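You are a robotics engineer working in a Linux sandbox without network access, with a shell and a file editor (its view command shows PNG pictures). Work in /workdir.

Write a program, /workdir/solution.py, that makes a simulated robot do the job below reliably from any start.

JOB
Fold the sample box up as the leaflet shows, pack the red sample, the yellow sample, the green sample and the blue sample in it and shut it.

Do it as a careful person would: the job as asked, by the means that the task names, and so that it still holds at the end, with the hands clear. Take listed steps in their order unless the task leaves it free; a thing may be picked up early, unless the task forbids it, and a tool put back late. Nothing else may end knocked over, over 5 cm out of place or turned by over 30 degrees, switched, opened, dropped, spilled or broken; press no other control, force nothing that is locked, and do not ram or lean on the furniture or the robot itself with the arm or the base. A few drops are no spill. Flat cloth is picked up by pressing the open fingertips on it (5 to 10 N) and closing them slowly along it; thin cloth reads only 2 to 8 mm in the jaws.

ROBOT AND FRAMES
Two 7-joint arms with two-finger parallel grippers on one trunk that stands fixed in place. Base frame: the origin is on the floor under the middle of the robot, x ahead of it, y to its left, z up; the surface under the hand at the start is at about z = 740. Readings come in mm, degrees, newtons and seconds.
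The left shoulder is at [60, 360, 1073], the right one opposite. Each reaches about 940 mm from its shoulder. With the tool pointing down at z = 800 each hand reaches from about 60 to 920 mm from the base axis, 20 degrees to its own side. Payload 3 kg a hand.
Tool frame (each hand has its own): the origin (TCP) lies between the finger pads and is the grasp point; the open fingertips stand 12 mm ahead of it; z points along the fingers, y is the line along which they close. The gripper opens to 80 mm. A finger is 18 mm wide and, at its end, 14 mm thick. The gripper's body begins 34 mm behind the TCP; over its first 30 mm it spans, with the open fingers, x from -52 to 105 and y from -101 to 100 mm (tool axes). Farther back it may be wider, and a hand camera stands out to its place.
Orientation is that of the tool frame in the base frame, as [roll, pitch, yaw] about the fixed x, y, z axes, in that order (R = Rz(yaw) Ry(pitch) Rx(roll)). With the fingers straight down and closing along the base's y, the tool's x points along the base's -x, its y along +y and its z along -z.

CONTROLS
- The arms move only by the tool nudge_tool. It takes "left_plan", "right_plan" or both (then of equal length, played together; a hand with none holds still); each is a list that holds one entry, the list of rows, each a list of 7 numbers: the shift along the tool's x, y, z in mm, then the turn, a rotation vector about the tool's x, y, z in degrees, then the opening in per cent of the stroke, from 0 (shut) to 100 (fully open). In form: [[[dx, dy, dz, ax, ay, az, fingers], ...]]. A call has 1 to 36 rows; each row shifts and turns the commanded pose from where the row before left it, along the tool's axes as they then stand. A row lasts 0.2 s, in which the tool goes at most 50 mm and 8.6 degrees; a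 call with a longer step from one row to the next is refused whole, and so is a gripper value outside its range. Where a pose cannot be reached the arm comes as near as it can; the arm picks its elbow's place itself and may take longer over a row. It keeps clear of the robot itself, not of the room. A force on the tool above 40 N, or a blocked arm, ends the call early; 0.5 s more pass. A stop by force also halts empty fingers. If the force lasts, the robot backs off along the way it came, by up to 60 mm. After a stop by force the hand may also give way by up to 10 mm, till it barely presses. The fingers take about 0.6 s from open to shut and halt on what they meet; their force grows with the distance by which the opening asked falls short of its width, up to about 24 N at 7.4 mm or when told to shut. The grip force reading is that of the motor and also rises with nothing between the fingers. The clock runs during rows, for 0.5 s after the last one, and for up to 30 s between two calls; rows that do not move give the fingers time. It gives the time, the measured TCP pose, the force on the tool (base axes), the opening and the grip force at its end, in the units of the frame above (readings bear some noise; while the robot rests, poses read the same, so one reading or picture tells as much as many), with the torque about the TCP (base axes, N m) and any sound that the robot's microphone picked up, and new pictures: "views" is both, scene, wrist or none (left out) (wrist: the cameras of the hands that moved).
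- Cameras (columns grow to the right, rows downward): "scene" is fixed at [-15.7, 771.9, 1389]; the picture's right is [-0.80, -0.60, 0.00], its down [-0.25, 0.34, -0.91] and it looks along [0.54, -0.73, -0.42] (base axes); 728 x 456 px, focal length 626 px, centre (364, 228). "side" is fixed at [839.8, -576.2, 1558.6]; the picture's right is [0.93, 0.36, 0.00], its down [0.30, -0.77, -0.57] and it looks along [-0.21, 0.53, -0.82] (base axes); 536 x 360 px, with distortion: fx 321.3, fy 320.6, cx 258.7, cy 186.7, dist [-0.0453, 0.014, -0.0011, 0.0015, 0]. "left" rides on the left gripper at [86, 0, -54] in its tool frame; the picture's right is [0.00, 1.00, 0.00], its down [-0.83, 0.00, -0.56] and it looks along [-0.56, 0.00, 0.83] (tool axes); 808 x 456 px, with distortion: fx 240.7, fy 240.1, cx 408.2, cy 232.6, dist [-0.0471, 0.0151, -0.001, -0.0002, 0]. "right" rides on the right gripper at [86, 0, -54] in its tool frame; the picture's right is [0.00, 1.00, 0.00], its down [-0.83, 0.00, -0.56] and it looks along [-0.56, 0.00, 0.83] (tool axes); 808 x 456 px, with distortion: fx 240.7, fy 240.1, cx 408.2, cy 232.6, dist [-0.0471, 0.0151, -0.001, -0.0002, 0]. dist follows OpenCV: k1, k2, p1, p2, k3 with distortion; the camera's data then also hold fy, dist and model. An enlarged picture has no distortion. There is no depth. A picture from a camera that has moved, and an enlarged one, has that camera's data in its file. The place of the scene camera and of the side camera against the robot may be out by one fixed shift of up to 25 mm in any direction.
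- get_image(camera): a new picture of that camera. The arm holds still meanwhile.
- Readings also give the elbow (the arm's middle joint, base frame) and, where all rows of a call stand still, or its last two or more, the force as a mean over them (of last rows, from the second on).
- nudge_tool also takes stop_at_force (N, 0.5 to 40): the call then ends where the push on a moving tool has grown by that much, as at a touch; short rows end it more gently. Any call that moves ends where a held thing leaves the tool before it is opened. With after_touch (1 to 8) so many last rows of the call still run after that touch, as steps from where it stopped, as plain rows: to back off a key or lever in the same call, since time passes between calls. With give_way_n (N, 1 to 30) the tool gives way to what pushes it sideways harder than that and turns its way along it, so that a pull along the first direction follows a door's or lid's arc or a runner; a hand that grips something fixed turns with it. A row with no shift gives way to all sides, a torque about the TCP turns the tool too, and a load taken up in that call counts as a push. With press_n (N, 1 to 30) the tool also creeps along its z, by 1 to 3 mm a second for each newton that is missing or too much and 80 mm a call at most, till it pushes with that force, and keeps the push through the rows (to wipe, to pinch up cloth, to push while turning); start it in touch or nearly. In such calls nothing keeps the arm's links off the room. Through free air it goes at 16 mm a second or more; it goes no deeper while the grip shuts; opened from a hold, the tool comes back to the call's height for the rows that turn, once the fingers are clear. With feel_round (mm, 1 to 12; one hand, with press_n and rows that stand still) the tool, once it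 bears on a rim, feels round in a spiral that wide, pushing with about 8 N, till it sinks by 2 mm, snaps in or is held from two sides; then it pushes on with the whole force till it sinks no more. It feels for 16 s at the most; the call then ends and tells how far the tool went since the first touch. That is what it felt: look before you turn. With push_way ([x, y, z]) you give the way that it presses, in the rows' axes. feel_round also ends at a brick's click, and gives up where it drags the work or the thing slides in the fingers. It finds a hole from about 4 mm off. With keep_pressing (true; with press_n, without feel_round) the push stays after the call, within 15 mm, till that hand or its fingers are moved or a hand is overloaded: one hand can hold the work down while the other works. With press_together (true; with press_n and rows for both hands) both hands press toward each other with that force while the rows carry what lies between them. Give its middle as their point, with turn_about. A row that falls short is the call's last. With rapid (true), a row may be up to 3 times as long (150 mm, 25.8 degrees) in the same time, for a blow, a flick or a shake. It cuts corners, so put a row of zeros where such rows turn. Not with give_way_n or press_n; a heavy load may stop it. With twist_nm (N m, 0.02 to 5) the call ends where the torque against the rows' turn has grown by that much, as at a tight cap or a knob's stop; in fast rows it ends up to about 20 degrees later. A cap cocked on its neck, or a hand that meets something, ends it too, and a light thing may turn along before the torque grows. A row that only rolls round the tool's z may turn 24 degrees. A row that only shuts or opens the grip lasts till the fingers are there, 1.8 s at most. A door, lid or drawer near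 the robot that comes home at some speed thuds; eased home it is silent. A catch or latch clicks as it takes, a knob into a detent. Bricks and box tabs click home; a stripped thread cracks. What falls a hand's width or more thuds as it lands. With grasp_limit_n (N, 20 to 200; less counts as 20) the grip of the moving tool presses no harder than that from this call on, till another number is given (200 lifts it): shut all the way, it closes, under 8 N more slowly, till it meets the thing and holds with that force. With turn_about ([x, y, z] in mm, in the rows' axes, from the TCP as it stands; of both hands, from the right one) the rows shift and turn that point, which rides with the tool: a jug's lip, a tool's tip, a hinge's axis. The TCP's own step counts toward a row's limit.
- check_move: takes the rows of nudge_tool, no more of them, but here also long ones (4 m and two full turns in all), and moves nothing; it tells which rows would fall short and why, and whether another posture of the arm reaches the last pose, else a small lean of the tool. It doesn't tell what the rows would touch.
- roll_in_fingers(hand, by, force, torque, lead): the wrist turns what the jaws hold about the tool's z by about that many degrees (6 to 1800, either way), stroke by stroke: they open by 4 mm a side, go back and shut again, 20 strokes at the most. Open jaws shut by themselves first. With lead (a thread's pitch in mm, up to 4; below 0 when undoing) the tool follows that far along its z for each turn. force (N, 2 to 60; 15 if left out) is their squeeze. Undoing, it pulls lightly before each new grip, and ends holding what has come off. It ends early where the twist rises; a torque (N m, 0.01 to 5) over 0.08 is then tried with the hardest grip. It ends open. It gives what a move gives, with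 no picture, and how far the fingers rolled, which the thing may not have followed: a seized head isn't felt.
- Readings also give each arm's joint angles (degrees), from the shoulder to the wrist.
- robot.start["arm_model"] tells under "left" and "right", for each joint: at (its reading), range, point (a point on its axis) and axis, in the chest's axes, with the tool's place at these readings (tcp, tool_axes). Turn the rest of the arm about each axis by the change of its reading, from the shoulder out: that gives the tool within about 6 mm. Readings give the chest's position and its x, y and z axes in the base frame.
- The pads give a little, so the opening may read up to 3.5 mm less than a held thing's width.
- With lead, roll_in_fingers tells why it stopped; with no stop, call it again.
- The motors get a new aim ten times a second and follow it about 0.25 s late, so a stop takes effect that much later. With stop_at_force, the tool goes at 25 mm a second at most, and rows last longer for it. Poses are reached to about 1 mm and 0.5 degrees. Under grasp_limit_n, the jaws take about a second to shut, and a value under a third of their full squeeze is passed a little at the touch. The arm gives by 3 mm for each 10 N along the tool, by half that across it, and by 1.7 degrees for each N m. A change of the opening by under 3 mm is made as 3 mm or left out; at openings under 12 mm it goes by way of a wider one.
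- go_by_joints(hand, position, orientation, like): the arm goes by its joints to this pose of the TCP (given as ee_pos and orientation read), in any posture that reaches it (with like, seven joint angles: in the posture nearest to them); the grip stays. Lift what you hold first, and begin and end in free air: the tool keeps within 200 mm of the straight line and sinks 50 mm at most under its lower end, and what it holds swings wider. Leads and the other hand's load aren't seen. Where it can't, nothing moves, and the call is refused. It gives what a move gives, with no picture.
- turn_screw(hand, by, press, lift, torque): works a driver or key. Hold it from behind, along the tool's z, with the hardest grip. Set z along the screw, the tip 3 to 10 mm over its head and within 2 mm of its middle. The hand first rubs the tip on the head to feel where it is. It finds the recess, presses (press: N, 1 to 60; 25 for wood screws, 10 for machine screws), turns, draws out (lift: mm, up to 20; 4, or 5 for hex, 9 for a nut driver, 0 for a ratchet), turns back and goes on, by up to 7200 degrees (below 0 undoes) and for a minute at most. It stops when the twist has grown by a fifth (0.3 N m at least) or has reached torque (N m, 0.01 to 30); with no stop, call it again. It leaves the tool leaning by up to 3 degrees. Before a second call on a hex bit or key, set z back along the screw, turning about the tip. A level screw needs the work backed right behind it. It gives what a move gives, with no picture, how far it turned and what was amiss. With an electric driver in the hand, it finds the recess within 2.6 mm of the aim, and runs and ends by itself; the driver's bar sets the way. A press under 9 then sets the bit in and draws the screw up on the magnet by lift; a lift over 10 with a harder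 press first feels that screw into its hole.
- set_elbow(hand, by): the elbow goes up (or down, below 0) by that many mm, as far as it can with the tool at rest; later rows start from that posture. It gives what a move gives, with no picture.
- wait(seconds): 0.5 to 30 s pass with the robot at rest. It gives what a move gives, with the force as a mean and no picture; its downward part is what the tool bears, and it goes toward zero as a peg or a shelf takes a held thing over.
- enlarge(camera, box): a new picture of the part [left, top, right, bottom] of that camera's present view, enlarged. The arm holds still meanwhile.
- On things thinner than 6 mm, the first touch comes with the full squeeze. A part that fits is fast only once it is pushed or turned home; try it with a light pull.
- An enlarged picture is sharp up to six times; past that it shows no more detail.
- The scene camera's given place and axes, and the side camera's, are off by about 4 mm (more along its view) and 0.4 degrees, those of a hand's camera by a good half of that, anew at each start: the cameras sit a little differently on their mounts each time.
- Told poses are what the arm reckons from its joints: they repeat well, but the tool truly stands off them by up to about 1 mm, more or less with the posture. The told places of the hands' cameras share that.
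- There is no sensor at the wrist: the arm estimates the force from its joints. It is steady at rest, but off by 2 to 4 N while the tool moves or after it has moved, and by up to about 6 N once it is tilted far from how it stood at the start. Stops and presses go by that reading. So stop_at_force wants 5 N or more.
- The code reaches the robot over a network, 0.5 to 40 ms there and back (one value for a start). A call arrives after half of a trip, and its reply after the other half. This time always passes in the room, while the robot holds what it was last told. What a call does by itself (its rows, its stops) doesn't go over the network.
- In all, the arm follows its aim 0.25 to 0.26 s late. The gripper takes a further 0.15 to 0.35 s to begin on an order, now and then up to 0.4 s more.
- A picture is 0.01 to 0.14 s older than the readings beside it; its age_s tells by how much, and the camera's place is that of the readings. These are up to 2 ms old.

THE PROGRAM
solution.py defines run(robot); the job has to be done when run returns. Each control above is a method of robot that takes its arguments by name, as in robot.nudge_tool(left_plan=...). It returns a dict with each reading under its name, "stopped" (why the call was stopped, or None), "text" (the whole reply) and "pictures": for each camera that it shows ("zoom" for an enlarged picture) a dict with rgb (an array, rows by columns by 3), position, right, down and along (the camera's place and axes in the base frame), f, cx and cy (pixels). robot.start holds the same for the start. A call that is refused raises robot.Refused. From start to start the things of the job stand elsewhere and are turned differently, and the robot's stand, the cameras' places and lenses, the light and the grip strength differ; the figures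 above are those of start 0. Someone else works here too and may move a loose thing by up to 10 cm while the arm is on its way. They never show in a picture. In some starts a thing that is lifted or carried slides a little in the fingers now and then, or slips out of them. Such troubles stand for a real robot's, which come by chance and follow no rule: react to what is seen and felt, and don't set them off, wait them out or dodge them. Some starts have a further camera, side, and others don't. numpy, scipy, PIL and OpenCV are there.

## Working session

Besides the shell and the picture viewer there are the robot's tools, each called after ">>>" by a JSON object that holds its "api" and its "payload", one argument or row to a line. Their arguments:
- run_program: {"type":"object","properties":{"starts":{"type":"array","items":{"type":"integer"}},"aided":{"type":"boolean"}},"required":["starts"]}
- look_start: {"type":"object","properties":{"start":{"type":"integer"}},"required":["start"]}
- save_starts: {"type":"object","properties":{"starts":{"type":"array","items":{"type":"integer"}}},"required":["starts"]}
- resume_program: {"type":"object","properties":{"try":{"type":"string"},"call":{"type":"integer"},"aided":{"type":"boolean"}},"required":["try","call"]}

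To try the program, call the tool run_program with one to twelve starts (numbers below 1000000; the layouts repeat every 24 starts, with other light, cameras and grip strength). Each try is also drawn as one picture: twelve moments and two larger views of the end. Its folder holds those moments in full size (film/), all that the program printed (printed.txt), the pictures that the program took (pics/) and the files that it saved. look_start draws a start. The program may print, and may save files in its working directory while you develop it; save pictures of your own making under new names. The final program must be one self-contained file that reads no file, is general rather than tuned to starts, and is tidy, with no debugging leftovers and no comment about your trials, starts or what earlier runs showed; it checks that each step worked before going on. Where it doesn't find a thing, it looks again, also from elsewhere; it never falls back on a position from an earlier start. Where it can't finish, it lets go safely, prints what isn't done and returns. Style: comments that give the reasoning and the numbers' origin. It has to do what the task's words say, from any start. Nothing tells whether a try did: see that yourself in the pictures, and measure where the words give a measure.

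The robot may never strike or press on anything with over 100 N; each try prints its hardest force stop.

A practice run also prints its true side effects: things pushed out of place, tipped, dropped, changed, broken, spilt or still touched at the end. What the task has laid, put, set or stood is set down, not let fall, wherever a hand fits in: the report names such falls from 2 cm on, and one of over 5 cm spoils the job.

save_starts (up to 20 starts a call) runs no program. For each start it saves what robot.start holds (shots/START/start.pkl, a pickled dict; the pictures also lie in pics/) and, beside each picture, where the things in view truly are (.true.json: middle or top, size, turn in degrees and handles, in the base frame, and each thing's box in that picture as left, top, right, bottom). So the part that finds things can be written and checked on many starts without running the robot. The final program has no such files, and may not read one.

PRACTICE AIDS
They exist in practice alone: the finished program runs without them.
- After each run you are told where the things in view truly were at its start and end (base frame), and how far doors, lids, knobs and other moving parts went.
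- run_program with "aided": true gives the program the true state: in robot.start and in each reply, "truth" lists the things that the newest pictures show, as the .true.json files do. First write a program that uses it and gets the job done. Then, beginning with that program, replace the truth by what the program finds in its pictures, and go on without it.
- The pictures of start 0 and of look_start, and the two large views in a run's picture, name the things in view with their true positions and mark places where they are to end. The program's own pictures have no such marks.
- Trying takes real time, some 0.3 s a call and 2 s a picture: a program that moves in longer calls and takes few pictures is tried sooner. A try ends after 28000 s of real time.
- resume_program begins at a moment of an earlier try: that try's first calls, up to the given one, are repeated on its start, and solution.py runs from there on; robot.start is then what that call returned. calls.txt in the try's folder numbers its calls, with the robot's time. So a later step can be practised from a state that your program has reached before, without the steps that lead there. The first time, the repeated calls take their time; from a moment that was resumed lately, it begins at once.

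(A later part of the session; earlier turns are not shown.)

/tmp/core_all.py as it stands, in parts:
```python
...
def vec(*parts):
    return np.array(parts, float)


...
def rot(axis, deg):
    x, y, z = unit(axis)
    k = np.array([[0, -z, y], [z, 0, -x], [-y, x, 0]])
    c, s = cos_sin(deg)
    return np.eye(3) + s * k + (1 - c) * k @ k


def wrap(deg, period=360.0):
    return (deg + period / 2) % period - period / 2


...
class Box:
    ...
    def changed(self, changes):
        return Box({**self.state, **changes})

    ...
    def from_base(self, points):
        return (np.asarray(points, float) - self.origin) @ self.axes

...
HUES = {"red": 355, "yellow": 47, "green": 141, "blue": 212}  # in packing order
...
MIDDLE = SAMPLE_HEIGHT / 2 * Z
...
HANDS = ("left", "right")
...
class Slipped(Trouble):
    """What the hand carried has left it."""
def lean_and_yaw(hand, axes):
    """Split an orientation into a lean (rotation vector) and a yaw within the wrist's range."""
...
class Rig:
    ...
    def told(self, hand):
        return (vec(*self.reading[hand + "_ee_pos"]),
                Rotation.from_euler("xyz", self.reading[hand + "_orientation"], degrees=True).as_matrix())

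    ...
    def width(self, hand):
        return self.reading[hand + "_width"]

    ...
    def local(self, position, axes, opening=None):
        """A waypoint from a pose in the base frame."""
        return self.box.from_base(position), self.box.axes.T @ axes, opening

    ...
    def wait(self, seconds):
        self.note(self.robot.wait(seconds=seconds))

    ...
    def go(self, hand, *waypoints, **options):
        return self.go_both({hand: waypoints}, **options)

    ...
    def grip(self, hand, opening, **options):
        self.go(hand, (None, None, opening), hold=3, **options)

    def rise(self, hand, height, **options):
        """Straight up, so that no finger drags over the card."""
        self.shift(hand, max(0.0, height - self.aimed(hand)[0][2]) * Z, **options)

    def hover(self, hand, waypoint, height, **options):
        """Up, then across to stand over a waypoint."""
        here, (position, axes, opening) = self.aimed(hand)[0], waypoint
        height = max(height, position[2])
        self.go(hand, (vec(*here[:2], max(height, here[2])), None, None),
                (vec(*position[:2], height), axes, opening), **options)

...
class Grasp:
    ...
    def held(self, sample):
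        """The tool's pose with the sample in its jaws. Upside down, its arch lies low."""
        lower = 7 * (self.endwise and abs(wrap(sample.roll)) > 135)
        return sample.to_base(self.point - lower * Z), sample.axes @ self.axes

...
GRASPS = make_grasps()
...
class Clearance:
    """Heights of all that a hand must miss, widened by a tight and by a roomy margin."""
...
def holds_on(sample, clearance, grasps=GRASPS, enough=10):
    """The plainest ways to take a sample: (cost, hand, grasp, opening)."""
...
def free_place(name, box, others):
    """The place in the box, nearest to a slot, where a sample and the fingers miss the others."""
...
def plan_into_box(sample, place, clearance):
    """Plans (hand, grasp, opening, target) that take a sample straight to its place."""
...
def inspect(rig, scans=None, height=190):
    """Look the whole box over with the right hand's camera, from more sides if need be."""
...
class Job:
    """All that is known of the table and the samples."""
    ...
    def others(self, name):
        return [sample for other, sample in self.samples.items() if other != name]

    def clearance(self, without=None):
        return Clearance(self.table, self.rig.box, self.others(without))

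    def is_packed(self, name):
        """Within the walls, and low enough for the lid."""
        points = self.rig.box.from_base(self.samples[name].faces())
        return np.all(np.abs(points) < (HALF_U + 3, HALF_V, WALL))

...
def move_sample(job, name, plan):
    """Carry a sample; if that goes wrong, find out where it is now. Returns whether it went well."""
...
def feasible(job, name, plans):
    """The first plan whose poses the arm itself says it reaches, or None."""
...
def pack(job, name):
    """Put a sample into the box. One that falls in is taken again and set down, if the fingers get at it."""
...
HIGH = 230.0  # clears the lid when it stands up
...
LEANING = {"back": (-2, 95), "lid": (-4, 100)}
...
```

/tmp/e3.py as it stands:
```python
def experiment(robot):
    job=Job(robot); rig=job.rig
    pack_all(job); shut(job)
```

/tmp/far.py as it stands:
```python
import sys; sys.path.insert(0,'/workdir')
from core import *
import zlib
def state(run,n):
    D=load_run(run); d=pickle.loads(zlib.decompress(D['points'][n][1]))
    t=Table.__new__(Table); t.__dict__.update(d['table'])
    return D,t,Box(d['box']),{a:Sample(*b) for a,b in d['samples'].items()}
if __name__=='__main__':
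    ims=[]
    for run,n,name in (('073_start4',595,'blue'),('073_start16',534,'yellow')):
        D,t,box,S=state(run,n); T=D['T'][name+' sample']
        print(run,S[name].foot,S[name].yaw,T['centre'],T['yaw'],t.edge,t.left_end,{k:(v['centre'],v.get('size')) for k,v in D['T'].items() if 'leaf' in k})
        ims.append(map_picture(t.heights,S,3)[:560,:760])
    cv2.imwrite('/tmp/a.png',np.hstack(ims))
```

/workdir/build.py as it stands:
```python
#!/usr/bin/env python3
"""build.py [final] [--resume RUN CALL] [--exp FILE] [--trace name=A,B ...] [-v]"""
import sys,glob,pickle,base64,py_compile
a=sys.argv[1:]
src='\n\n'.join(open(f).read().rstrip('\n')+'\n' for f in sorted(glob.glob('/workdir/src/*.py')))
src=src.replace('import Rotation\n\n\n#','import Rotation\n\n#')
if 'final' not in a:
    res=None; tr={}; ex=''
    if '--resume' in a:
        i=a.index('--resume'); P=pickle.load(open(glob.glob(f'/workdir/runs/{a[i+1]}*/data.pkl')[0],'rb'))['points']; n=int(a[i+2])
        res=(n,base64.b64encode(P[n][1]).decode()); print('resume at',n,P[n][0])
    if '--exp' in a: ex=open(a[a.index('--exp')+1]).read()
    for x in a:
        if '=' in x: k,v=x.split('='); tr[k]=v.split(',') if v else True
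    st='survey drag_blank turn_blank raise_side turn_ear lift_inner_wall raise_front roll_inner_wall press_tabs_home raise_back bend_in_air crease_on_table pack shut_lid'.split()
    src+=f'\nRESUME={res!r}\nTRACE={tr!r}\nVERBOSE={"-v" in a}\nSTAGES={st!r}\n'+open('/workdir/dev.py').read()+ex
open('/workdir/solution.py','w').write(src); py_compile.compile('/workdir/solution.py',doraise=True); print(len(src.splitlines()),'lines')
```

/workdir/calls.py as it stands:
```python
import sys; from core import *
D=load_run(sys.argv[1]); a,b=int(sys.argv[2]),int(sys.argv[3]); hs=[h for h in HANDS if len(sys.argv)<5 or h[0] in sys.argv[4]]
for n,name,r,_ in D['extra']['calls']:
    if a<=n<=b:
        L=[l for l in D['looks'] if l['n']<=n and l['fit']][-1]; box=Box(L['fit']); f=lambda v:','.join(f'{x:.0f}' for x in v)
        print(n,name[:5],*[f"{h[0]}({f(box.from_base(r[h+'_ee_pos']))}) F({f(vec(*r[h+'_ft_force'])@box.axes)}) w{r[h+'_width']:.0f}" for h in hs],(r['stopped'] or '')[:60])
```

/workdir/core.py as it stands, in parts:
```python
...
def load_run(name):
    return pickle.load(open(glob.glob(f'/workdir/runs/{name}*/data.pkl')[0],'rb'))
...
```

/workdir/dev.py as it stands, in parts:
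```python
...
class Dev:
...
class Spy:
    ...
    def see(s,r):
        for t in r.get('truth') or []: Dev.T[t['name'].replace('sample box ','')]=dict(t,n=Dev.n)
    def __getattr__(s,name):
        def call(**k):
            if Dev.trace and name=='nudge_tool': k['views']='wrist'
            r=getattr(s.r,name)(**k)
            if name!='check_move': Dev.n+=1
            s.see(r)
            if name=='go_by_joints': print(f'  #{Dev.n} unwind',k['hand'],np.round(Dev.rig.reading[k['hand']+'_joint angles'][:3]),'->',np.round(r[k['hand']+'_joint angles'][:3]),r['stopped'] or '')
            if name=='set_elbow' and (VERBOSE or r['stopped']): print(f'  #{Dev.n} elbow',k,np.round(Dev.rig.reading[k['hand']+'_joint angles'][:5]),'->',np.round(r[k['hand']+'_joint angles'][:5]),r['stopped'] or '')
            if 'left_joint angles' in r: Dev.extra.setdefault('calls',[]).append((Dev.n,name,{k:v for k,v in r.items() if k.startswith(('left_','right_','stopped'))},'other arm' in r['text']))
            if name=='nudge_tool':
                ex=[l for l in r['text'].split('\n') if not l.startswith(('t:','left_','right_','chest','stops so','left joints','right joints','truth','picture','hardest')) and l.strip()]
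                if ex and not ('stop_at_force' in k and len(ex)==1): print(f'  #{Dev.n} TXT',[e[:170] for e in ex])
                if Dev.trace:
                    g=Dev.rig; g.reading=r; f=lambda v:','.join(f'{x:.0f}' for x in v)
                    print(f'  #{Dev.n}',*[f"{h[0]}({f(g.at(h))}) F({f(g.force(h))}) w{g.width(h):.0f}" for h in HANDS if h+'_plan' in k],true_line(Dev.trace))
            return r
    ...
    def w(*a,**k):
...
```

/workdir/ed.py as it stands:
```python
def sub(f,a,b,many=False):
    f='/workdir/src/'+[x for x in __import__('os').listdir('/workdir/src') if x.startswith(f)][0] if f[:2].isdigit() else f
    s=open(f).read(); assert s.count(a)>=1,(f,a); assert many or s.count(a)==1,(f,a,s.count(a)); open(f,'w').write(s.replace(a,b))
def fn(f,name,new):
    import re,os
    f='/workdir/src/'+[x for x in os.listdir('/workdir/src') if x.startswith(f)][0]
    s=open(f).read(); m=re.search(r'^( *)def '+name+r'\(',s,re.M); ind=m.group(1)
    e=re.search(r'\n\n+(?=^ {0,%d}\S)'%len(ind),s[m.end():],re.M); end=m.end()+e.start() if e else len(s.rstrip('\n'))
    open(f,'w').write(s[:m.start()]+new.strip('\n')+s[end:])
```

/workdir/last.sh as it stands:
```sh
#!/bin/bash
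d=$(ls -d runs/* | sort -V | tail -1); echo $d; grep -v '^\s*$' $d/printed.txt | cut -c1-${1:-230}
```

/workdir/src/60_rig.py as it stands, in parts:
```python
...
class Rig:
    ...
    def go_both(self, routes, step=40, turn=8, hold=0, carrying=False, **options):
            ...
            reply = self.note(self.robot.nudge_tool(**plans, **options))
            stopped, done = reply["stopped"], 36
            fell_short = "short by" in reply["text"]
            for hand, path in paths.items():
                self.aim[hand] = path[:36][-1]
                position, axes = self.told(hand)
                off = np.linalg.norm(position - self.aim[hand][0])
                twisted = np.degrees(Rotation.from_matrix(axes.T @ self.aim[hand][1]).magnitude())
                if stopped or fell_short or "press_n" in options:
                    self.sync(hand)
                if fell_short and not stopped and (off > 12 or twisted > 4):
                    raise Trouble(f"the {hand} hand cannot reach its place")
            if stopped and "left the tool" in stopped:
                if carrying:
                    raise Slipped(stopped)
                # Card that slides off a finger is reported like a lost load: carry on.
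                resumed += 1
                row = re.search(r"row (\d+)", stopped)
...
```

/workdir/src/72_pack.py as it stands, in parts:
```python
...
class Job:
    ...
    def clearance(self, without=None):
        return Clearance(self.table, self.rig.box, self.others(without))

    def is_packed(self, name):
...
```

View /workdir/runs/075_start16/film.png

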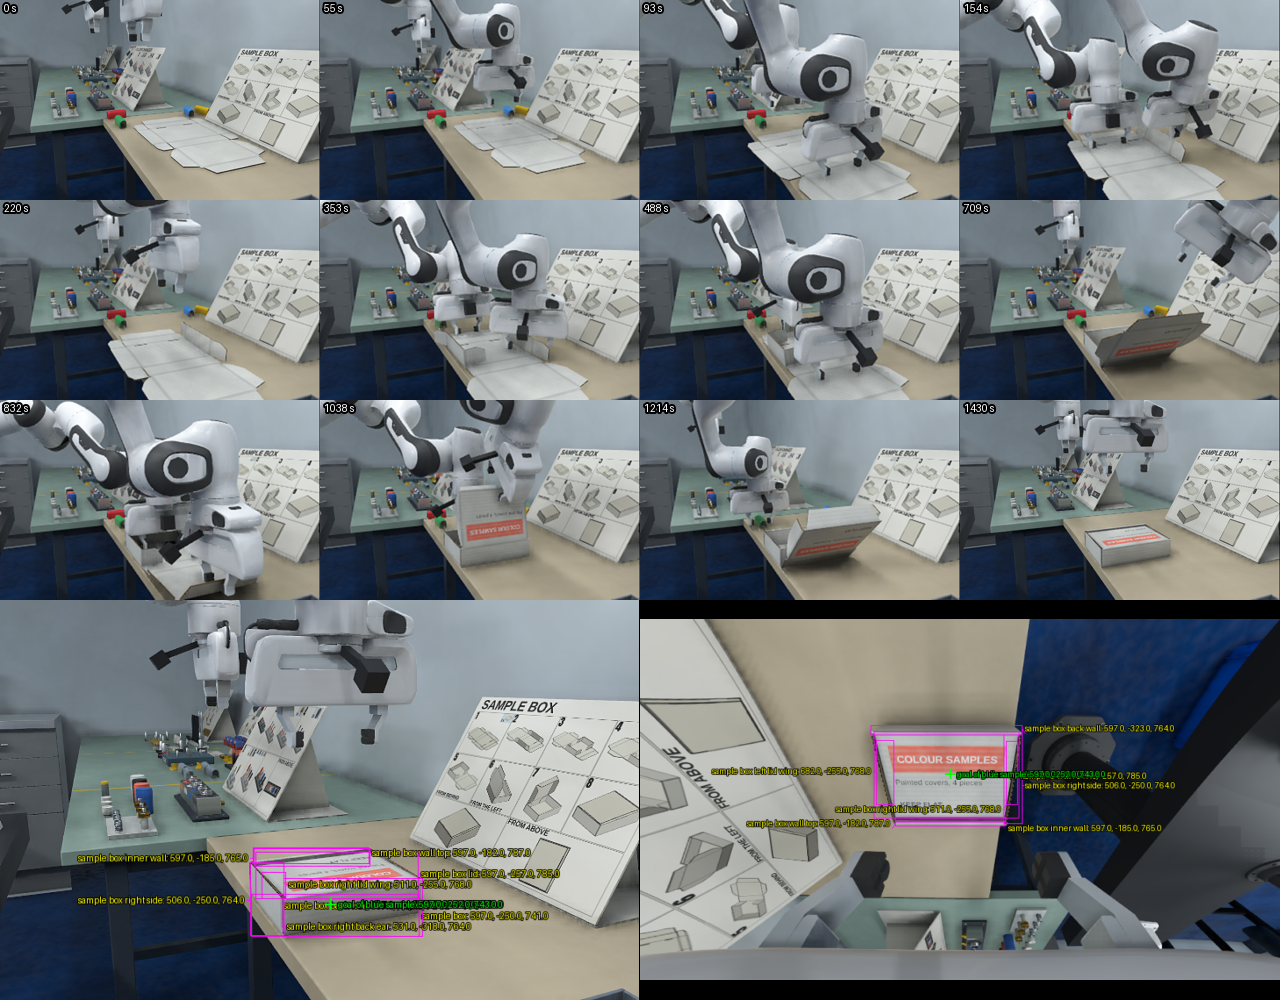

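```bash
cd /workdir; ./build.py --exp /tmp/e3.py --resume 073_start4 595
```

```text
resume at 595 pack['blue']
2341 lines
```

>>> {"api": "resume_program", "payload": {
  "try": "073_start4",
  "call": 595,
  "aided": true
}}

```text
start 4: the program ran to its end; ended at 1455 s after 131 calls; force stops 2, the hardest at 42 N; side effects: none; picture: runs/076_start4/film.png
truly, at the start (base frame, mm): sample box middle [725.0, -115.0, 741.0], turned -167.0 degrees; red sample middle [603.0, 107.0, 755.0], turned -53.0 degrees; sample box inside top [725.0, -117.0, 743.0], turned -167.0 degrees; yellow sample middle [762.0, 138.0, 755.0], turned -68.0 degrees; green sample middle [630.0, 212.0, 755.0], turned 126.0 degrees; blue sample middle [922.0, 167.0, 755.0], turned -140.0 degrees; piston needle middle [447.0, 360.0, 772.0], turned 90.0 degrees; piston needle middle [447.0, 410.0, 772.0], turned 90.0 degrees; piston needle middle [447.0, 310.0, 772.0], turned 90.0 degrees; sample box right back ear middle [636.0, -233.0, 741.0], turned to 0.0 degrees (shut 90.0, open 0.0); sample box right side middle [614.0, -142.0, 741.0], turned to 0.0 degrees (shut 90.0, open 0.0); sample box back wall middle [747.0, -207.0, 741.0], turned to -0.0 degrees (shut 90.0, open 0.0); blue bonnet middle [463.0, 490.0, 770.0], turned 90.0 degrees; needle stand middle [423.0, 360.0, 757.0], turned -90.0 degrees; sample box right lid wing middle [667.0, -320.0, 741.0], turned to 0.0 degrees (shut 90.0, open 0.0); sample box lid middle [767.0, -294.0, 741.0], turned to -0.0 degrees (shut 90.0, open 0.0)
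truly, at the end (base frame, mm): sample box middle [620.0, -148.0, 741.0], turned -179.0 degrees; red sample middle [661.0, -171.0, 758.0], turned 1.0 degrees; sample box inside top [620.0, -150.0, 743.0], turned -179.0 degrees; yellow sample middle [661.0, -124.0, 758.0], turned 1.0 degrees; green sample middle [581.0, -172.0, 758.0], turned -179.0 degrees; blue sample middle [584.0, -125.0, 758.0], turned -179.0 degrees; sample box lid middle [620.0, -155.0, 784.0], turned to 94.3 degrees (shut 90.0, open 0.0); sample box back wall middle [621.0, -221.0, 764.0], turned to 87.3 degrees (shut 90.0, open 0.0); sample box right back ear middle [555.0, -217.0, 764.0], turned to 89.6 degrees (shut 90.0, open 0.0); sample box right lid wing middle [534.0, -154.0, 767.0], turned to 92.8 degrees (shut 90.0, open 0.0); sample box wall top middle [619.0, -79.0, 787.0], turned to 85.5 degrees (shut 90.0, open 0.0); sample box right side middle [528.0, -149.0, 764.0], turned to 90.0 degrees (shut 90.0, open 0.0); sample box left back ear middle [687.0, -215.0, 764.0], turned to 89.4 degrees (shut 90.0, open 0.0); sample box left lid wing middle [705.0, -151.0, 768.0], turned to 96.4 degrees (shut 90.0, open 0.0); sample box lid flap middle [619.0, -88.0, 764.0], turned to 85.3 degrees (shut 90.0, open 0.0); sample box inner wall middle [619.0, -83.0, 765.0], turned to 93.6 degrees (shut 90.0, open 0.0)
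truly, parts that move: sample box right back ear turns from 90 (shut) to 0 (open) degrees: 0 at the start, -47.5 to 166.6 on the way, 89.6 at the end; sample box right side turns from 90 (shut) to 0 (open) degrees: 0 at the start, -2 to 151.5 on the way, 90 at the end; sample box back wall turns from 90 (shut) to 0 (open) degrees: -0 at the start, -2 to 90.6 on the way, 87.3 at the end; sample box right lid wing turns from 90 (shut) to 0 (open) degrees: 0 at the start, 0 to 156.3 on the way, 92.8 at the end; sample box lid turns from 90 (shut) to 0 (open) degrees: -0 at the start, -2.7 to 94.3 on the way, 94.3 at the end; sample box inner wall turns from 90 (shut) to 0 (open) degrees: 0 at the start, -0.7 to 109.6 on the way, 93.6 at the end; sample box right front ear turns from 90 (shut) to 0 (open) degrees: -0 at the start, -47.5 to 154.5 on the way, 89.6 at the end; sample box wall top turns from 90 (shut) to 0 (open) degrees: -0 at the start, -0 to 98.5 on the way, 85.5 at the end
```

```bash
cd /workdir; ./last.sh 220
```

```text
runs/076_start4
>> #595 pack['red'] t=1217 real=0
>> #595 pack['yellow'] t=1217 real=0
>> #595 pack['green'] t=1217 real=0
>> #595 pack['blue'] t=1217 real=0
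#603 see blue NONE
#603 see blue NONE
#607 see blue NONE
   left cost14 askew-40 aside-24 lean36 open80 (920,165)->(723,42,0)
  #627 TXT ['stopped in row 4 (left hand): the force on the tool passed its limit at 42 N (the readings are from after the stop); the commanded pose is now the measured one']
moving the blue sample: stopped in row 4 (left hand): the force on the tool passed its limit at 42 N (the readings are from after the stop); the commanded pose is now the measured one
   left cost11 askew-30 aside-12 lean45 open80 (922,167)->(723,42,0)
   off [ 8.   3.  14.1] 1 tilt 0  |618,-148,0 y0 t0
   left cost0 askew0 aside0 lean0 open50 (730,43)->(578,-129,1)
   off [ 5.2  3.2 14.1] -1 tilt 0 BW44 |618,-148,0 y0 t0
  #676 unwind right [ 58.  13. -43.] -> [ 4. 10. 13.] 
#679 look2 ok 399/423 0s d(-0.0,-0.2,0.8) NS86/90 BW44/44 LID2/0
#685 look2 ok 403/426 9s d(-0.2,-0.1,0.8) NS86/90 BW44/44 LID2/0
>> #685 shut_lid t=1369 real=162
#688 look1 NONE 101/226 2s d(-0.2,-0.1,0.8) NS86/90
#717 look2 ok 306/307 1s d(-0.6,-0.2,0.1) BW87/87 LID95/94
END 717 NS90 NBE90 FBE89 WT86 IW94 BW87 LID94 FL85 NW93 FWG96 |620,-148,0 y1 t0 real=281
```

```bash
cd /workdir; python3 calls.py 076_start4 600 632 l | cut -c1-200; cat showsee.py | head -30
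```

```text
import sys
from core import *
ims=[]
for a in sys.argv[1:]:
    run,n,name,*mode=a.split(':'); s=[s for s in load_run(run)['extra']['sees'] if s['n']==int(n) and s['name'].startswith(name)][0]; T=s['truth']; c=np.array(T['centre'],float)
    views=[unpack(v) for v in s['views']]; box=Box(s['box'])
    t=Sample(c-MIDDLE+.5*Z,T['yaw'],0,T['tilt'])
    if mode: t=find_sample(s['name'],views,box,box['z'],lambda p:np.linalg.norm((p-c)[:2])<140) or t
    for v in views[:2]:
        votes=paint_votes(v,s['name'],box); px=v.project(t.faces()); m=v.project(c[None])[0]; r=max(22,int(np.abs(px-m).max()*1.15)); k=100/r
        M=np.array([[k,0,100-k*m[0]],[0,k,100-k*m[1]]])
        im=cv2.warpAffine(v.rgb[...,::-1].copy(),M,(200,200),flags=cv2.INTER_CUBIC)
        vo=cv2.warpAffine(np.dstack([votes[...,1]*110+120,(votes.max(2)>-1)*90+20,votes[...,0]*110+120]).astype(np.uint8),M,(200,200),flags=0)
        q=(px-m)*k+100; faces=q; o,p=faces[:,2]-faces[:,0],faces[:,3]-faces[:,1]
        cv2.polylines(vo,[cv2.convexHull(q.reshape(-1,2).astype(np.float32)).round().astype(np.int32)],True,(0,255,0),1)
        cv2.polylines(vo,list(faces[o[:,0]*p[:,1]>o[:,1]*p[:,0]].round().astype(np.int32)),True,(255,255,255),1)
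        ims.append(np.vstack([im,vo])); print(a,f'{likeness(t,[v],[votes]):.2f}',end='; ')
while len(ims)%7: ims.append(ims[0]*0)
cv2.imwrite('/tmp/a.png',np.vstack([np.hstack(ims[i:i+7]) for i in range(0,len(ims),7)]))Traceback (most recent call last):
  File "/workdir/calls.py", line 5, in <module>
    L=[l for l in D['looks'] if l['n']<=n and l['fit']][-1]; box=Box(L['fit']); f=lambda v:','.join(f'{x:.0f}' for x in v)
      ~~~~~~~~~~~~~~~~~~~~~~~~~~~~~~~~~~~~~~~~~~~~~~~~~^^^^
IndexError: list index out of range
```

```bash
cd /workdir; cat > /tmp/c.py <<'EOF'
import sys; sys.path.insert(0,'/workdir')
from core import *
D=load_run(sys.argv[1]); a,b=int(sys.argv[2]),int(sys.argv[3]); h=sys.argv[4]
f=lambda v:','.join(f'{x:.0f}' for x in v)
for n,name,r,_ in D['extra']['calls']:
    if a<=n<=b and name!='get_image': print(n,name[:5],f(r[h+'_ee_pos']),'|',f(r[h+'_orientation']),'F',f(r[h+'_ft_force']),'w%.0f'%r[h+'_width'],'J',f(r[h+'_joint angles']),(r['stopped'] or '')[:60])
EOF
python3 /tmp/c.py 076_start4 596 650 left; python3 showsee.py 076_start4:603:b 076_start4:607:b
```

```text
596 nudge 579,-171,932 | 180,-0,-179 F -1,1,-0 w80 J 40,44,9,74,-7,63,50 
597 nudge 437,471,936 | 180,0,-180 F -0,1,-1 w80 J 0,-14,-18,156,-8,37,-11 
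598 nudge 437,471,936 | 180,0,-180 F -0,2,-1 w80 J 0,-14,-18,156,-8,37,-10 
600 nudge 437,470,936 | 180,0,-180 F -0,2,-1 w80 J 0,-14,-18,156,-8,37,-10 
601 nudge 437,470,936 | 180,0,-180 F -0,2,-1 w80 J 0,-14,-18,156,-8,37,-10 
602 nudge 437,471,936 | 180,0,-180 F -0,1,-1 w80 J 0,-14,-18,156,-8,37,-10 
604 nudge 437,471,936 | 180,0,-180 F -0,1,-1 w80 J 0,-14,-18,156,-8,37,-10 
605 nudge 437,471,936 | 180,-0,-180 F -1,2,0 w80 J 0,-14,-18,156,-8,37,-10 
606 nudge 587,144,954 | 179,0,-180 F -0,2,1 w80 J 19,12,4,121,-2,47,24 
608 nudge 587,144,954 | 179,0,-180 F -0,2,1 w80 J 19,12,4,121,-2,47,24 
609 nudge 587,144,954 | 179,0,-180 F -0,2,1 w80 J 19,12,4,121,-2,47,24 
610 nudge 587,144,954 | 179,0,-180 F -1,2,1 w80 J 19,12,4,121,-2,47,24 
611 nudge 587,144,954 | 179,0,-180 F -1,2,1 w80 J 19,12,4,121,-2,47,24 
612 nudge 587,144,954 | 179,0,-180 F -1,2,1 w80 J 19,12,4,121,-2,47,24 
613 nudge 587,144,954 | 179,0,-180 F -1,2,1 w80 J 19,12,4,121,-2,47,24 
614 nudge 587,144,954 | 179,0,-180 F -1,2,1 w80 J 19,12,4,121,-2,47,24 
615 nudge 587,144,954 | 179,0,-180 F -1,2,1 w80 J 19,12,4,121,-2,47,24 
616 nudge 587,144,954 | 179,0,-180 F -1,2,1 w80 J 19,12,4,121,-2,47,24 
617 nudge 587,144,954 | 179,0,-180 F -1,2,1 w80 J 19,12,4,121,-2,47,24 
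618 nudge 587,144,954 | 179,0,-180 F -1,2,1 w80 J 19,12,4,121,-2,47,24 
619 nudge 587,144,954 | 179,0,-180 F -1,2,1 w80 J 19,12,4,121,-2,47,24 
620 nudge 587,144,954 | 179,0,-180 F -0,2,1 w80 J 19,12,4,121,-2,47,24 
621 nudge 587,144,954 | 179,0,-180 F -1,2,1 w80 J 19,12,4,121,-2,47,24 
622 nudge 587,144,954 | 179,0,-180 F -1,2,1 w80 J 19,12,4,121,-2,47,24 
623 nudge 587,144,954 | 179,0,-180 F -1,2,1 w80 J 19,12,4,121,-2,47,24 
624 nudge 896,174,804 | -179,-36,-2 F 0,2,1 w80 J 2,70,15,60,-49,20,-136 
625 nudge 896,174,804 | -179,-36,-2 F 0,2,1 w80 J 2,70,15,60,-49,20,-136 
627 nudge 895,174,755 | -180,-36,-2 F -1,1,1 w80 J 3,77,14,54,-49,19,-137 stopped in row 4 (left hand): the force on the tool passed i
628 nudge 896,175,890 | -179,-36,-2 F 1,0,-1 w80 J -0,59,18,67,-47,25,-139 
629 nudge 894,234,890 | -179,-36,-2 F 1,0,1 w80 J -6,57,19,73,-47,21,-142 
630 nudge 894,234,891 | -179,-36,-2 F 1,0,1 w80 J -6,57,19,73,-47,21,-142 
632 nudge 894,234,890 | -179,-36,-2 F 1,0,1 w80 J -6,57,19,73,-47,21,-142 
633 nudge 894,234,891 | -179,-36,-2 F 0,1,1 w80 J -6,57,19,72,-47,21,-142 
634 nudge 894,234,890 | -179,-36,-2 F 0,0,1 w80 J -6,57,19,72,-47,21,-142 
635 nudge 894,234,890 | -179,-36,-2 F 0,0,1 w80 J -6,57,19,72,-47,21,-142 
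636 nudge 898,161,1030 | -180,-45,10 F -0,1,1 w80 J 6,47,13,69,-52,31,-121 
637 nudge 898,161,890 | -180,-45,10 F 1,1,1 w80 J 10,59,5,66,-60,22,-109 
639 nudge 898,162,826 | -180,-45,10 F 0,-0,1 w80 J 11,67,2,61,-61,19,-106 
641 nudge 897,161,816 | -180,-45,10 F -1,0,1 w80 J 11,68,2,60,-62,19,-105 
642 nudge 897,162,761 | -180,-45,10 F 1,2,2 w80 J 12,76,0,52,-62,18,-104 
643 nudge 897,162,761 | -180,-45,10 F 1,2,2 w24 J 12,76,0,52,-62,18,-104 
644 nudge 897,162,802 | -180,-45,10 F 1,2,2 w24 J 12,70,1,58,-62,18,-104 
645 nudge 694,44,801 | -179,-45,-0 F 0,2,0 w24 J 37,46,-15,98,-101,11,-52 
646 nudge 694,44,802 | -179,-45,-0 F 0,2,0 w24 J 37,46,-15,98,-101,11,-52 
647 nudge 695,45,761 | -180,-45,0 F -0,0,1 w24 J 36,51,-14,94,-107,12,-45 stopped in row 13 (left hand): the force on the tool changed
648 nudge 694,44,761 | 180,-45,0 F 0,0,1 w32 J 36,51,-13,94,-109,12,-43 
649 nudge 694,44,850 | 180,-45,0 F -0,1,1 w32 J 37,39,-14,102,-96,11,-59 
650 nudge 694,45,850 | 180,-45,0 F -1,2,1 w80 J 37,39,-15,102,-96,11,-59 
076_start4:603:b 0.03; 076_start4:603:b 0.41; 076_start4:607:b 0.56; 076_start4:607:b 0.03; 
```

View /tmp/a.png

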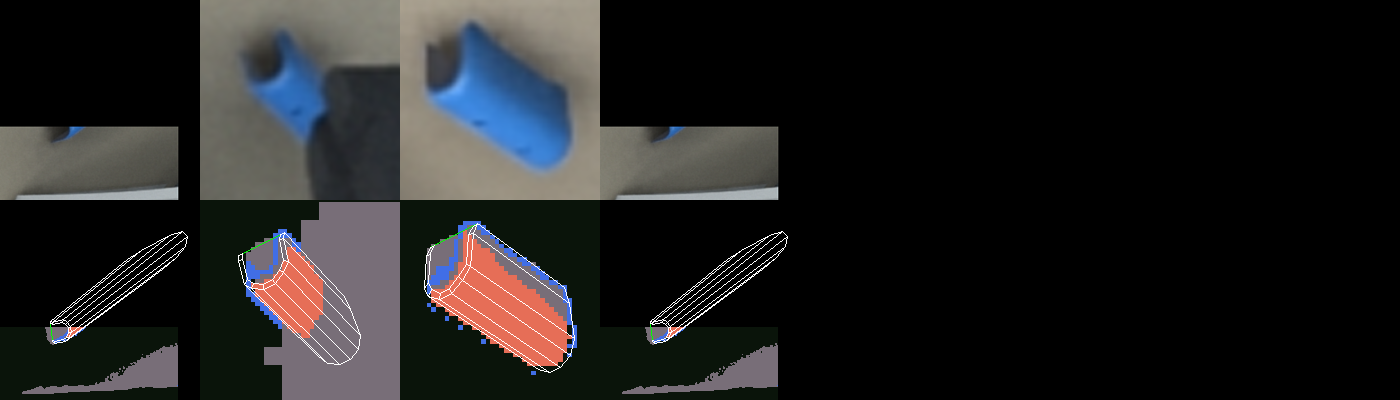

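```bash
cd /workdir; awk 'NR>=596 && NR<=645' runs/076_start4/calls.txt | cut -c1-220; wc -l runs/076_start4/calls.txt
```

```text
596 1219.1 s nudge_tool
597 1223.2 s nudge_tool
598 1226.9 s nudge_tool
599 1227.0 s get_image
600 1227.8 s nudge_tool
601 1228.8 s nudge_tool
602 1232.5 s nudge_tool
603 1232.6 s get_image
604 1235.0 s nudge_tool
605 1238.4 s nudge_tool
606 1241.3 s nudge_tool
607 1241.3 s get_image
608 1246.3 s nudge_tool
609 1247.3 s nudge_tool
610 1247.3 s check_move
611 1248.1 s nudge_tool
612 1249.0 s nudge_tool
613 1249.1 s check_move
614 1249.8 s nudge_tool
615 1250.8 s nudge_tool
616 1250.8 s check_move
617 1251.5 s nudge_tool
618 1252.5 s nudge_tool
619 1252.5 s check_move
620 1253.3 s nudge_tool
621 1254.2 s nudge_tool
622 1254.3 s check_move
623 1255.0 s nudge_tool
624 1256.0 s nudge_tool
625 1256.0 s check_move
626 1256.8 s nudge_tool
627 1257.7 s nudge_tool
628 1257.8 s check_move
629 1258.5 s nudge_tool
630 1259.5 s nudge_tool
631 1266.0 s nudge_tool
632 1266.9 s nudge_tool
633 1267.0 s get_image
634 1268.3 s nudge_tool
635 1270.9 s nudge_tool
636 1273.2 s nudge_tool
637 1274.5 s nudge_tool
638 1274.6 s get_image
639 1276.7 s nudge_tool
640 1278.2 s nudge_tool
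641 1278.3 s check_move
642 1279.0 s nudge_tool
643 1280.0 s nudge_tool
644 1282.0 s nudge_tool
645 1284.0 s nudge_tool
726 runs/076_start4/calls.txt
```

```bash
cd /workdir; for r in 073_start4 073_start16 073_start11; do echo $r $(grep -n check_move runs/$r/calls.txt | cut -d: -f1 | tr '\n' ' '); done; python3 /tmp/c.py 073_start4 586 597 left; python3 /tmp/c.py 073_start16 530 536 left | head; grep -n "^HIGH\|^RIM\|^LEANING" src/*
```

```text
073_start4 541 561 581
073_start16 518
073_start11 31 573 593 613 633
586 nudge 630,213,760 | 180,0,124 F -1,0,-0 w50 J 0,38,13,116,-18,28,-30 
587 nudge 630,213,760 | 180,-0,124 F -1,0,-0 w24 J 0,38,13,116,-18,28,-30 
588 nudge 629,213,840 | 180,-0,124 F 0,1,-1 w24 J -3,28,17,119,-14,35,-33 
589 nudge 579,-171,840 | -180,0,-180 F 0,2,-0 w24 J 40,51,8,76,-8,54,50 
590 nudge 578,-171,822 | -180,0,-180 F 0,1,-1 w24 J 40,53,8,76,-8,52,50 
591 nudge 579,-171,762 | -180,0,-180 F 0,2,0 w24 J 40,59,8,73,-8,48,50 stopped in row 16 (left hand): the force on the tool changed
592 nudge 579,-171,762 | -180,0,-179 F 0,2,0 w32 J 40,59,7,73,-8,48,51 
593 nudge 578,-171,849 | -180,0,-179 F -1,1,-0 w32 J 40,50,8,76,-8,54,50 
594 nudge 578,-171,850 | -180,0,-179 F -1,1,-0 w80 J 40,50,8,76,-8,54,50 
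596 nudge 578,-171,850 | -180,0,-179 F -1,1,-0 w80 J 40,50,8,76,-8,54,50 
597 nudge 578,-171,850 | -180,0,-179 F -1,1,-0 w80 J 40,50,8,76,-8,54,50 
530 nudge 439,473,1018 | -180,0,-180 F -2,2,0 w50 J -24,-23,8,150,4,52,-20 
531 nudge 439,473,1018 | -180,-0,-180 F -2,2,0 w50 J -24,-23,8,150,4,52,-20 
532 nudge 439,473,1018 | -180,-0,-180 F -1,2,0 w50 J -24,-23,8,150,4,52,-20 
533 nudge 439,473,1018 | -180,-0,-180 F -1,3,0 w50 J -24,-23,8,150,4,52,-20 
535 nudge 439,473,1018 | -180,-0,-180 F -1,2,0 w50 J -24,-23,8,150,4,52,-20 
536 nudge 439,473,1018 | -180,-0,-180 F -1,2,0 w50 J -24,-23,8,150,4,52,-20 
src/20_box.py:21:RIM = 48.5        # height of the locked front wall
src/20_box.py:114:RIM_PANEL, RIM_POINT, RIM_ALONG, RIM_FACE = make_rims()
src/80_lid.py:5:HIGH = 230.0  # clears the lid when it stands up
src/80_lid.py:9:LEANING = {"back": (-2, 95), "lid": (-4, 100)}
```

```bash
cd /workdir; cat > /tmp/p2.py <<'EOF'
import sys; sys.path.insert(0,'/workdir')
from ed import *
sub('60','''                if stopped or fell_short or "press_n" in options:
''','''                # Under the 40 N that stop it, the arm gives by 17 mm at most.
                if stopped or fell_short or off > 25 or "press_n" in options:
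''')
sub('/workdir/dev.py',"            if name!='check_move': Dev.n+=1\n","            Dev.n+=1\n")
EOF
python3 /tmp/p2.py
cat > /tmp/e4.py <<'EOF'
def truth_of(job):
    b=job.rig.box
    for n in HUES:
        T=Dev.T.get(n+' sample'); s=job.samples[n]
        print('      ',n,'true',b.from_base(T['centre']).round(),T['yaw'],'tilt',T['tilt'],'| seen',b.from_base(s.foot+MIDDLE).round(),round(s.yaw),round(s.slope),round(wrap(s.roll)),'packed',job.is_packed(n))
def experiment(robot):
    global bring
    job=Job(robot); rig=job.rig
    for h in HANDS: rig.aim[h]=(*rig.told(h),min(80,rig.width(h)))
    rig.rise('left',110,step=12); rig.grip('left',80)
    real=bring
    for name,(u,v,z,yaw) in DROPS:
        print('=== drop',name,u,v,z,yaw,'at',Dev.n)
        def dropping(rig,hand,pose,clearance):
            position,axes,_=rig.local(*pose)
            rig.rise(hand,max(z,85),step=10); rig.hover(hand,(vec(u,v,z),rot(Z,yaw)@axes,None),max(z,85),step=25); rig.go(hand,(vec(u,v,z),None,None),step=10)
            rig.grip(hand,60); rig.wait(1); rig.rise(hand,z+40); rig.grip(hand,0)
            raise Slipped('test')
        bring=dropping
        try:
            place=free_place(name,rig.box,job.others(name))
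            plan=feasible(job,name,plan_into_box(job.samples[name],place,job.clearance(name)))
            if not plan: print('no plan to take it'); bring=real; continue
            move_sample(job,name,plan); bring=real
            truth_of(job)
            pack(job,name)
            views=inspect(rig,LEANING,HIGH)
            for n in HUES: job.see(n,views)
        except Trouble as e: print('TROUBLE',e)
        bring=real
        print('   after:'); truth_of(job)
DROPS=[('green',(-20,150,85,30)),('green',(-30,66,85,0)),('green',(40,0,80,60)),('green',(-30,62,85,90)),('green',(0,-110,130,20))]
EOF
./build.py --exp /tmp/e4.py --resume 073_start4 595
```

```text
resume at 595 pack['blue']
2371 lines
```

>>> {"api": "resume_program", "payload": {
  "try": "073_start4",
  "call": 595,
  "aided": true
}}

```text
start 4: the program ran to its end; ended at 1222 s after 2 calls; force stops 0; side effects: none; picture: runs/077_start4/film.png
truly, at the start (base frame, mm): sample box middle [725.0, -115.0, 741.0], turned -167.0 degrees; red sample middle [603.0, 107.0, 755.0], turned -53.0 degrees; sample box inside top [725.0, -117.0, 743.0], turned -167.0 degrees; yellow sample middle [762.0, 138.0, 755.0], turned -68.0 degrees; green sample middle [630.0, 212.0, 755.0], turned 126.0 degrees; blue sample middle [922.0, 167.0, 755.0], turned -140.0 degrees; piston needle middle [447.0, 360.0, 772.0], turned 90.0 degrees; piston needle middle [447.0, 410.0, 772.0], turned 90.0 degrees; piston needle middle [447.0, 310.0, 772.0], turned 90.0 degrees; sample box right back ear middle [636.0, -233.0, 741.0], turned to 0.0 degrees (shut 90.0, open 0.0); sample box right side middle [614.0, -142.0, 741.0], turned to 0.0 degrees (shut 90.0, open 0.0); sample box back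 wall middle [747.0, -207.0, 741.0], turned to -0.0 degrees (shut 90.0, open 0.0); blue bonnet middle [463.0, 490.0, 770.0], turned 90.0 degrees; needle stand middle [423.0, 360.0, 757.0], turned -90.0 degrees; sample box right lid wing middle [667.0, -320.0, 741.0], turned to 0.0 degrees (shut 90.0, open 0.0); sample box lid middle [767.0, -294.0, 741.0], turned to -0.0 degrees (shut 90.0, open 0.0)
truly, at the end (base frame, mm): sample box middle [618.0, -148.0, 741.0], turned -180.0 degrees; red sample middle [659.0, -171.0, 758.0], turned 1.0 degrees; sample box inside top [618.0, -150.0, 743.0], turned -180.0 degrees; yellow sample middle [660.0, -125.0, 758.0], turned 0.0 degrees; green sample middle [580.0, -171.0, 758.0], turned -179.0 degrees; blue sample middle [922.0, 167.0, 755.0], turned -140.0 degrees; sample box right back ear middle [553.0, -216.0, 764.0], turned to 91.2 degrees (shut 90.0, open 0.0); sample box right side middle [527.0, -149.0, 764.0], turned to 90.0 degrees (shut 90.0, open 0.0); sample box wall top middle [618.0, -80.0, 787.0], turned to 85.3 degrees (shut 90.0, open 0.0); sample box back wall middle [619.0, -236.0, 757.0], turned to 44.6 degrees (shut 90.0, open 0.0); sample box right lid wing middle [533.0, -290.0, 834.0], turned to 92.8 degrees (shut 90.0, open 0.0); sample box inner wall middle [618.0, -83.0, 765.0], turned to 93.7 degrees (shut 90.0, open 0.0); sample box front wall middle [618.0, -76.0, 764.0], turned to 89.4 degrees (shut 90.0, open 0.0); sample box lid middle [620.0, -299.0, 820.0], turned to 0.4 degrees (shut 90.0, open 0.0); sample box left back ear middle [685.0, -216.0, 764.0], turned to 90.0 degrees (shut 90.0, open 0.0); sample box left side middle [710.0, -147.0, 764.0], turned to 90.2 degrees (shut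 90.0, open 0.0)
truly, parts that move: sample box right back ear turns from 90 (shut) to 0 (open) degrees: 0 at the start, 0 to 91.2 on the way, 91.2 at the end; sample box right side turns from 90 (shut) to 0 (open) degrees: 0 at the start, 0 to 90 on the way, 90 at the end; sample box back wall turns from 90 (shut) to 0 (open) degrees: -0 at the start, -0 to 44.6 on the way, 44.6 at the end; sample box right lid wing turns from 90 (shut) to 0 (open) degrees: 0 at the start, 0 to 92.8 on the way, 92.8 at the end; sample box lid turns from 90 (shut) to 0 (open) degrees: -0 at the start, -0 to 0.4 on the way, 0.4 at the end; sample box inner wall turns from 90 (shut) to 0 (open) degrees: 93.7 at the start, 93.7 to 93.7 on the way, 93.7 at the end; sample box wall top turns from 90 (shut) to 0 (open) degrees: 85.3 at the start, 85.3 to 85.3 on the way, 85.3 at the end; sample box front wall turns from 90 (shut) to 0 (open) degrees: 89.4 at the start, 89.4 to 89.4 on the way, 89.4 at the end
```

```bash
cd /workdir; ./last.sh 200 | grep -v "blue true\|unwind"
```

```text
runs/077_start4
=== drop green -20 150 85 30 at 597
no plan to take it
=== drop green -30 66 85 0 at 597
no plan to take it
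=== drop green 40 0 80 60 at 597
no plan to take it
=== drop green -30 62 85 90 at 597
no plan to take it
=== drop green 0 -110 130 20 at 597
no plan to take it
END 597 NS90 FS90 NBE91 FBE90 FW89 WT85 IW94 BW45 NW93 |618,-148,0 y0 t0 real=3
```

```bash
cd /workdir; cat > /tmp/p3.py <<'EOF'
import sys; sys.path.insert(0,'/workdir')
from ed import *
sub('72','''        return Clearance(self.table, self.rig.box, self.others(without))
''','''        """The open lid may be brushed: a crease springs back from 12 degrees."""
        box = self.rig.box
        return Clearance(self.table, box.changed({"back": max(0, box["back"] - 10)}), self.others(without))
''')
EOF
python3 /tmp/p3.py; cat > /tmp/t5.py <<'EOF'
from far import *
D,t,box,S=state('073_start4',595)
c=Clearance(t,box.changed({'back':box['back']-10}),[v for k,v in S.items() if k!='green'])
print([(round(a,1),h,g.packs,g.endwise,g.askew,o) for a,h,g,o in holds_on(S['green'],c)])
for n in ('red','yellow'):
  c=Clearance(t,box.changed({'back':box['back']-10}),[v for k,v in S.items() if k!=n])
  print([(round(a,1),h,g.packs,g.endwise,g.askew,o) for a,h,g,o in holds_on(S[n],c)])
EOF
cd /tmp; python3 t5.py; cd /workdir; ./build.py --exp /tmp/e4.py --resume 073_start4 595
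```

```text
[(np.float64(0.9), 'left', False, np.int64(0), np.int64(0), 50), (np.float64(0.9), 'right', False, np.int64(0), np.int64(0), 50), (np.float64(0.9), 'left', False, np.int64(0), np.int64(0), 50), (np.float64(0.9), 'right', False, np.int64(0), np.int64(0), 50), (np.float64(2.4), 'left', False, np.int64(0), np.int64(0), 38), (np.float64(2.4), 'right', False, np.int64(0), np.int64(0), 38), (np.float64(2.4), 'right', False, np.int64(0), np.int64(0), 38), (np.float64(2.4), 'right', False, np.int64(0), np.int64(0), 38), (np.float64(2.4), 'left', False, np.int64(0), np.int64(0), 38), (np.float64(2.4), 'right', False, np.int64(0), np.int64(0), 38)]
[]
[]
resume at 595 pack['blue']
2373 lines
```

```bash
cd /workdir; python3 - <<'EOF'
s=open('/tmp/e4.py').read()
s=s.replace("""            plan=feasible(job,name,plan_into_box(job.samples[name],place,job.clearance(name)))
""","""            s=job.samples[name]; ways=[(abs(lean_and_yaw('left',g.held(s)[1])[1]+88),g) for g in GRASPS if g.cost==0]
            plan=('left',min(ways,key=lambda w:w[0])[1],34,place)
""")
open('/tmp/e4.py','w').write(s)
EOF
./build.py --exp /tmp/e4.py --resume 073_start4 595
```

```text
resume at 595 pack['blue']
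2374 lines
```

>>> {"api": "resume_program", "payload": {
  "try": "073_start4",
  "call": 595,
  "aided": true
}}

```text
start 4: the program ran to its end; ended at 1664 s after 247 calls; force stops 0; side effects: none; picture: runs/078_start4/film.png
truly, at the start (base frame, mm): sample box middle [725.0, -115.0, 741.0], turned -167.0 degrees; red sample middle [603.0, 107.0, 755.0], turned -53.0 degrees; sample box inside top [725.0, -117.0, 743.0], turned -167.0 degrees; yellow sample middle [762.0, 138.0, 755.0], turned -68.0 degrees; green sample middle [630.0, 212.0, 755.0], turned 126.0 degrees; blue sample middle [922.0, 167.0, 755.0], turned -140.0 degrees; piston needle middle [447.0, 360.0, 772.0], turned 90.0 degrees; piston needle middle [447.0, 410.0, 772.0], turned 90.0 degrees; piston needle middle [447.0, 310.0, 772.0], turned 90.0 degrees; sample box right back ear middle [636.0, -233.0, 741.0], turned to 0.0 degrees (shut 90.0, open 0.0); sample box right side middle [614.0, -142.0, 741.0], turned to 0.0 degrees (shut 90.0, open 0.0); sample box back wall middle [747.0, -207.0, 741.0], turned to -0.0 degrees (shut 90.0, open 0.0); blue bonnet middle [463.0, 490.0, 770.0], turned 90.0 degrees; needle stand middle [423.0, 360.0, 757.0], turned -90.0 degrees; sample box right lid wing middle [667.0, -320.0, 741.0], turned to 0.0 degrees (shut 90.0, open 0.0); sample box lid middle [767.0, -294.0, 741.0], turned to -0.0 degrees (shut 90.0, open 0.0)
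truly, at the end (base frame, mm): sample box middle [619.0, -148.0, 741.0], turned -180.0 degrees; red sample middle [659.0, -171.0, 758.0], turned 1.0 degrees; sample box inside top [619.0, -150.0, 743.0], turned -180.0 degrees; yellow sample middle [660.0, -125.0, 758.0], turned 0.0 degrees; green sample middle [581.0, -172.0, 758.0], turned -179.0 degrees; blue sample middle [922.0, 167.0, 755.0], turned -140.0 degrees; sample box lid flap middle [620.0, -337.0, 883.0], turned to 74.4 degrees (shut 90.0, open 0.0); sample box right lid wing middle [533.0, -290.0, 834.0], turned to 92.8 degrees (shut 90.0, open 0.0); sample box lid middle [620.0, -299.0, 820.0], turned to 0.4 degrees (shut 90.0, open 0.0); sample box left lid wing middle [705.0, -288.0, 834.0], turned to 96.4 degrees (shut 90.0, open 0.0); sample box right back ear middle [553.0, -216.0, 764.0], turned to 91.2 degrees (shut 90.0, open 0.0); sample box back wall middle [619.0, -236.0, 757.0], turned to 44.5 degrees (shut 90.0, open 0.0); sample box wall top middle [618.0, -79.0, 787.0], turned to 85.3 degrees (shut 90.0, open 0.0); sample box right side middle [527.0, -149.0, 764.0], turned to 90.0 degrees (shut 90.0, open 0.0); sample box left back ear middle [685.0, -216.0, 764.0], turned to 90.0 degrees (shut 90.0, open 0.0); sample box inner wall middle [618.0, -83.0, 765.0], turned to 93.7 degrees (shut 90.0, open 0.0)
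truly, parts that move: sample box right back ear turns from 90 (shut) to 0 (open) degrees: 0 at the start, 0 to 91.2 on the way, 91.2 at the end; sample box right side turns from 90 (shut) to 0 (open) degrees: 0 at the start, 0 to 90 on the way, 90 at the end; sample box back wall turns from 90 (shut) to 0 (open) degrees: -0 at the start, -0 to 44.6 on the way, 44.5 at the end; sample box right lid wing turns from 90 (shut) to 0 (open) degrees: 0 at the start, 0 to 92.8 on the way, 92.8 at the end; sample box lid turns from 90 (shut) to 0 (open) degrees: -0 at the start, -0 to 0.4 on the way, 0.4 at the end; sample box inner wall turns from 90 (shut) to 0 (open) degrees: 93.7 at the start, 93.7 to 93.7 on the way, 93.7 at the end; sample box wall top turns from 90 (shut) to 0 (open) degrees: 85.3 at the start, 85.3 to 85.3 on the way, 85.3 at the end; sample box front wall turns from 90 (shut) to 0 (open) degrees: 89.4 at the start, 89.4 to 89.4 on the way, 89.4 at the end
```

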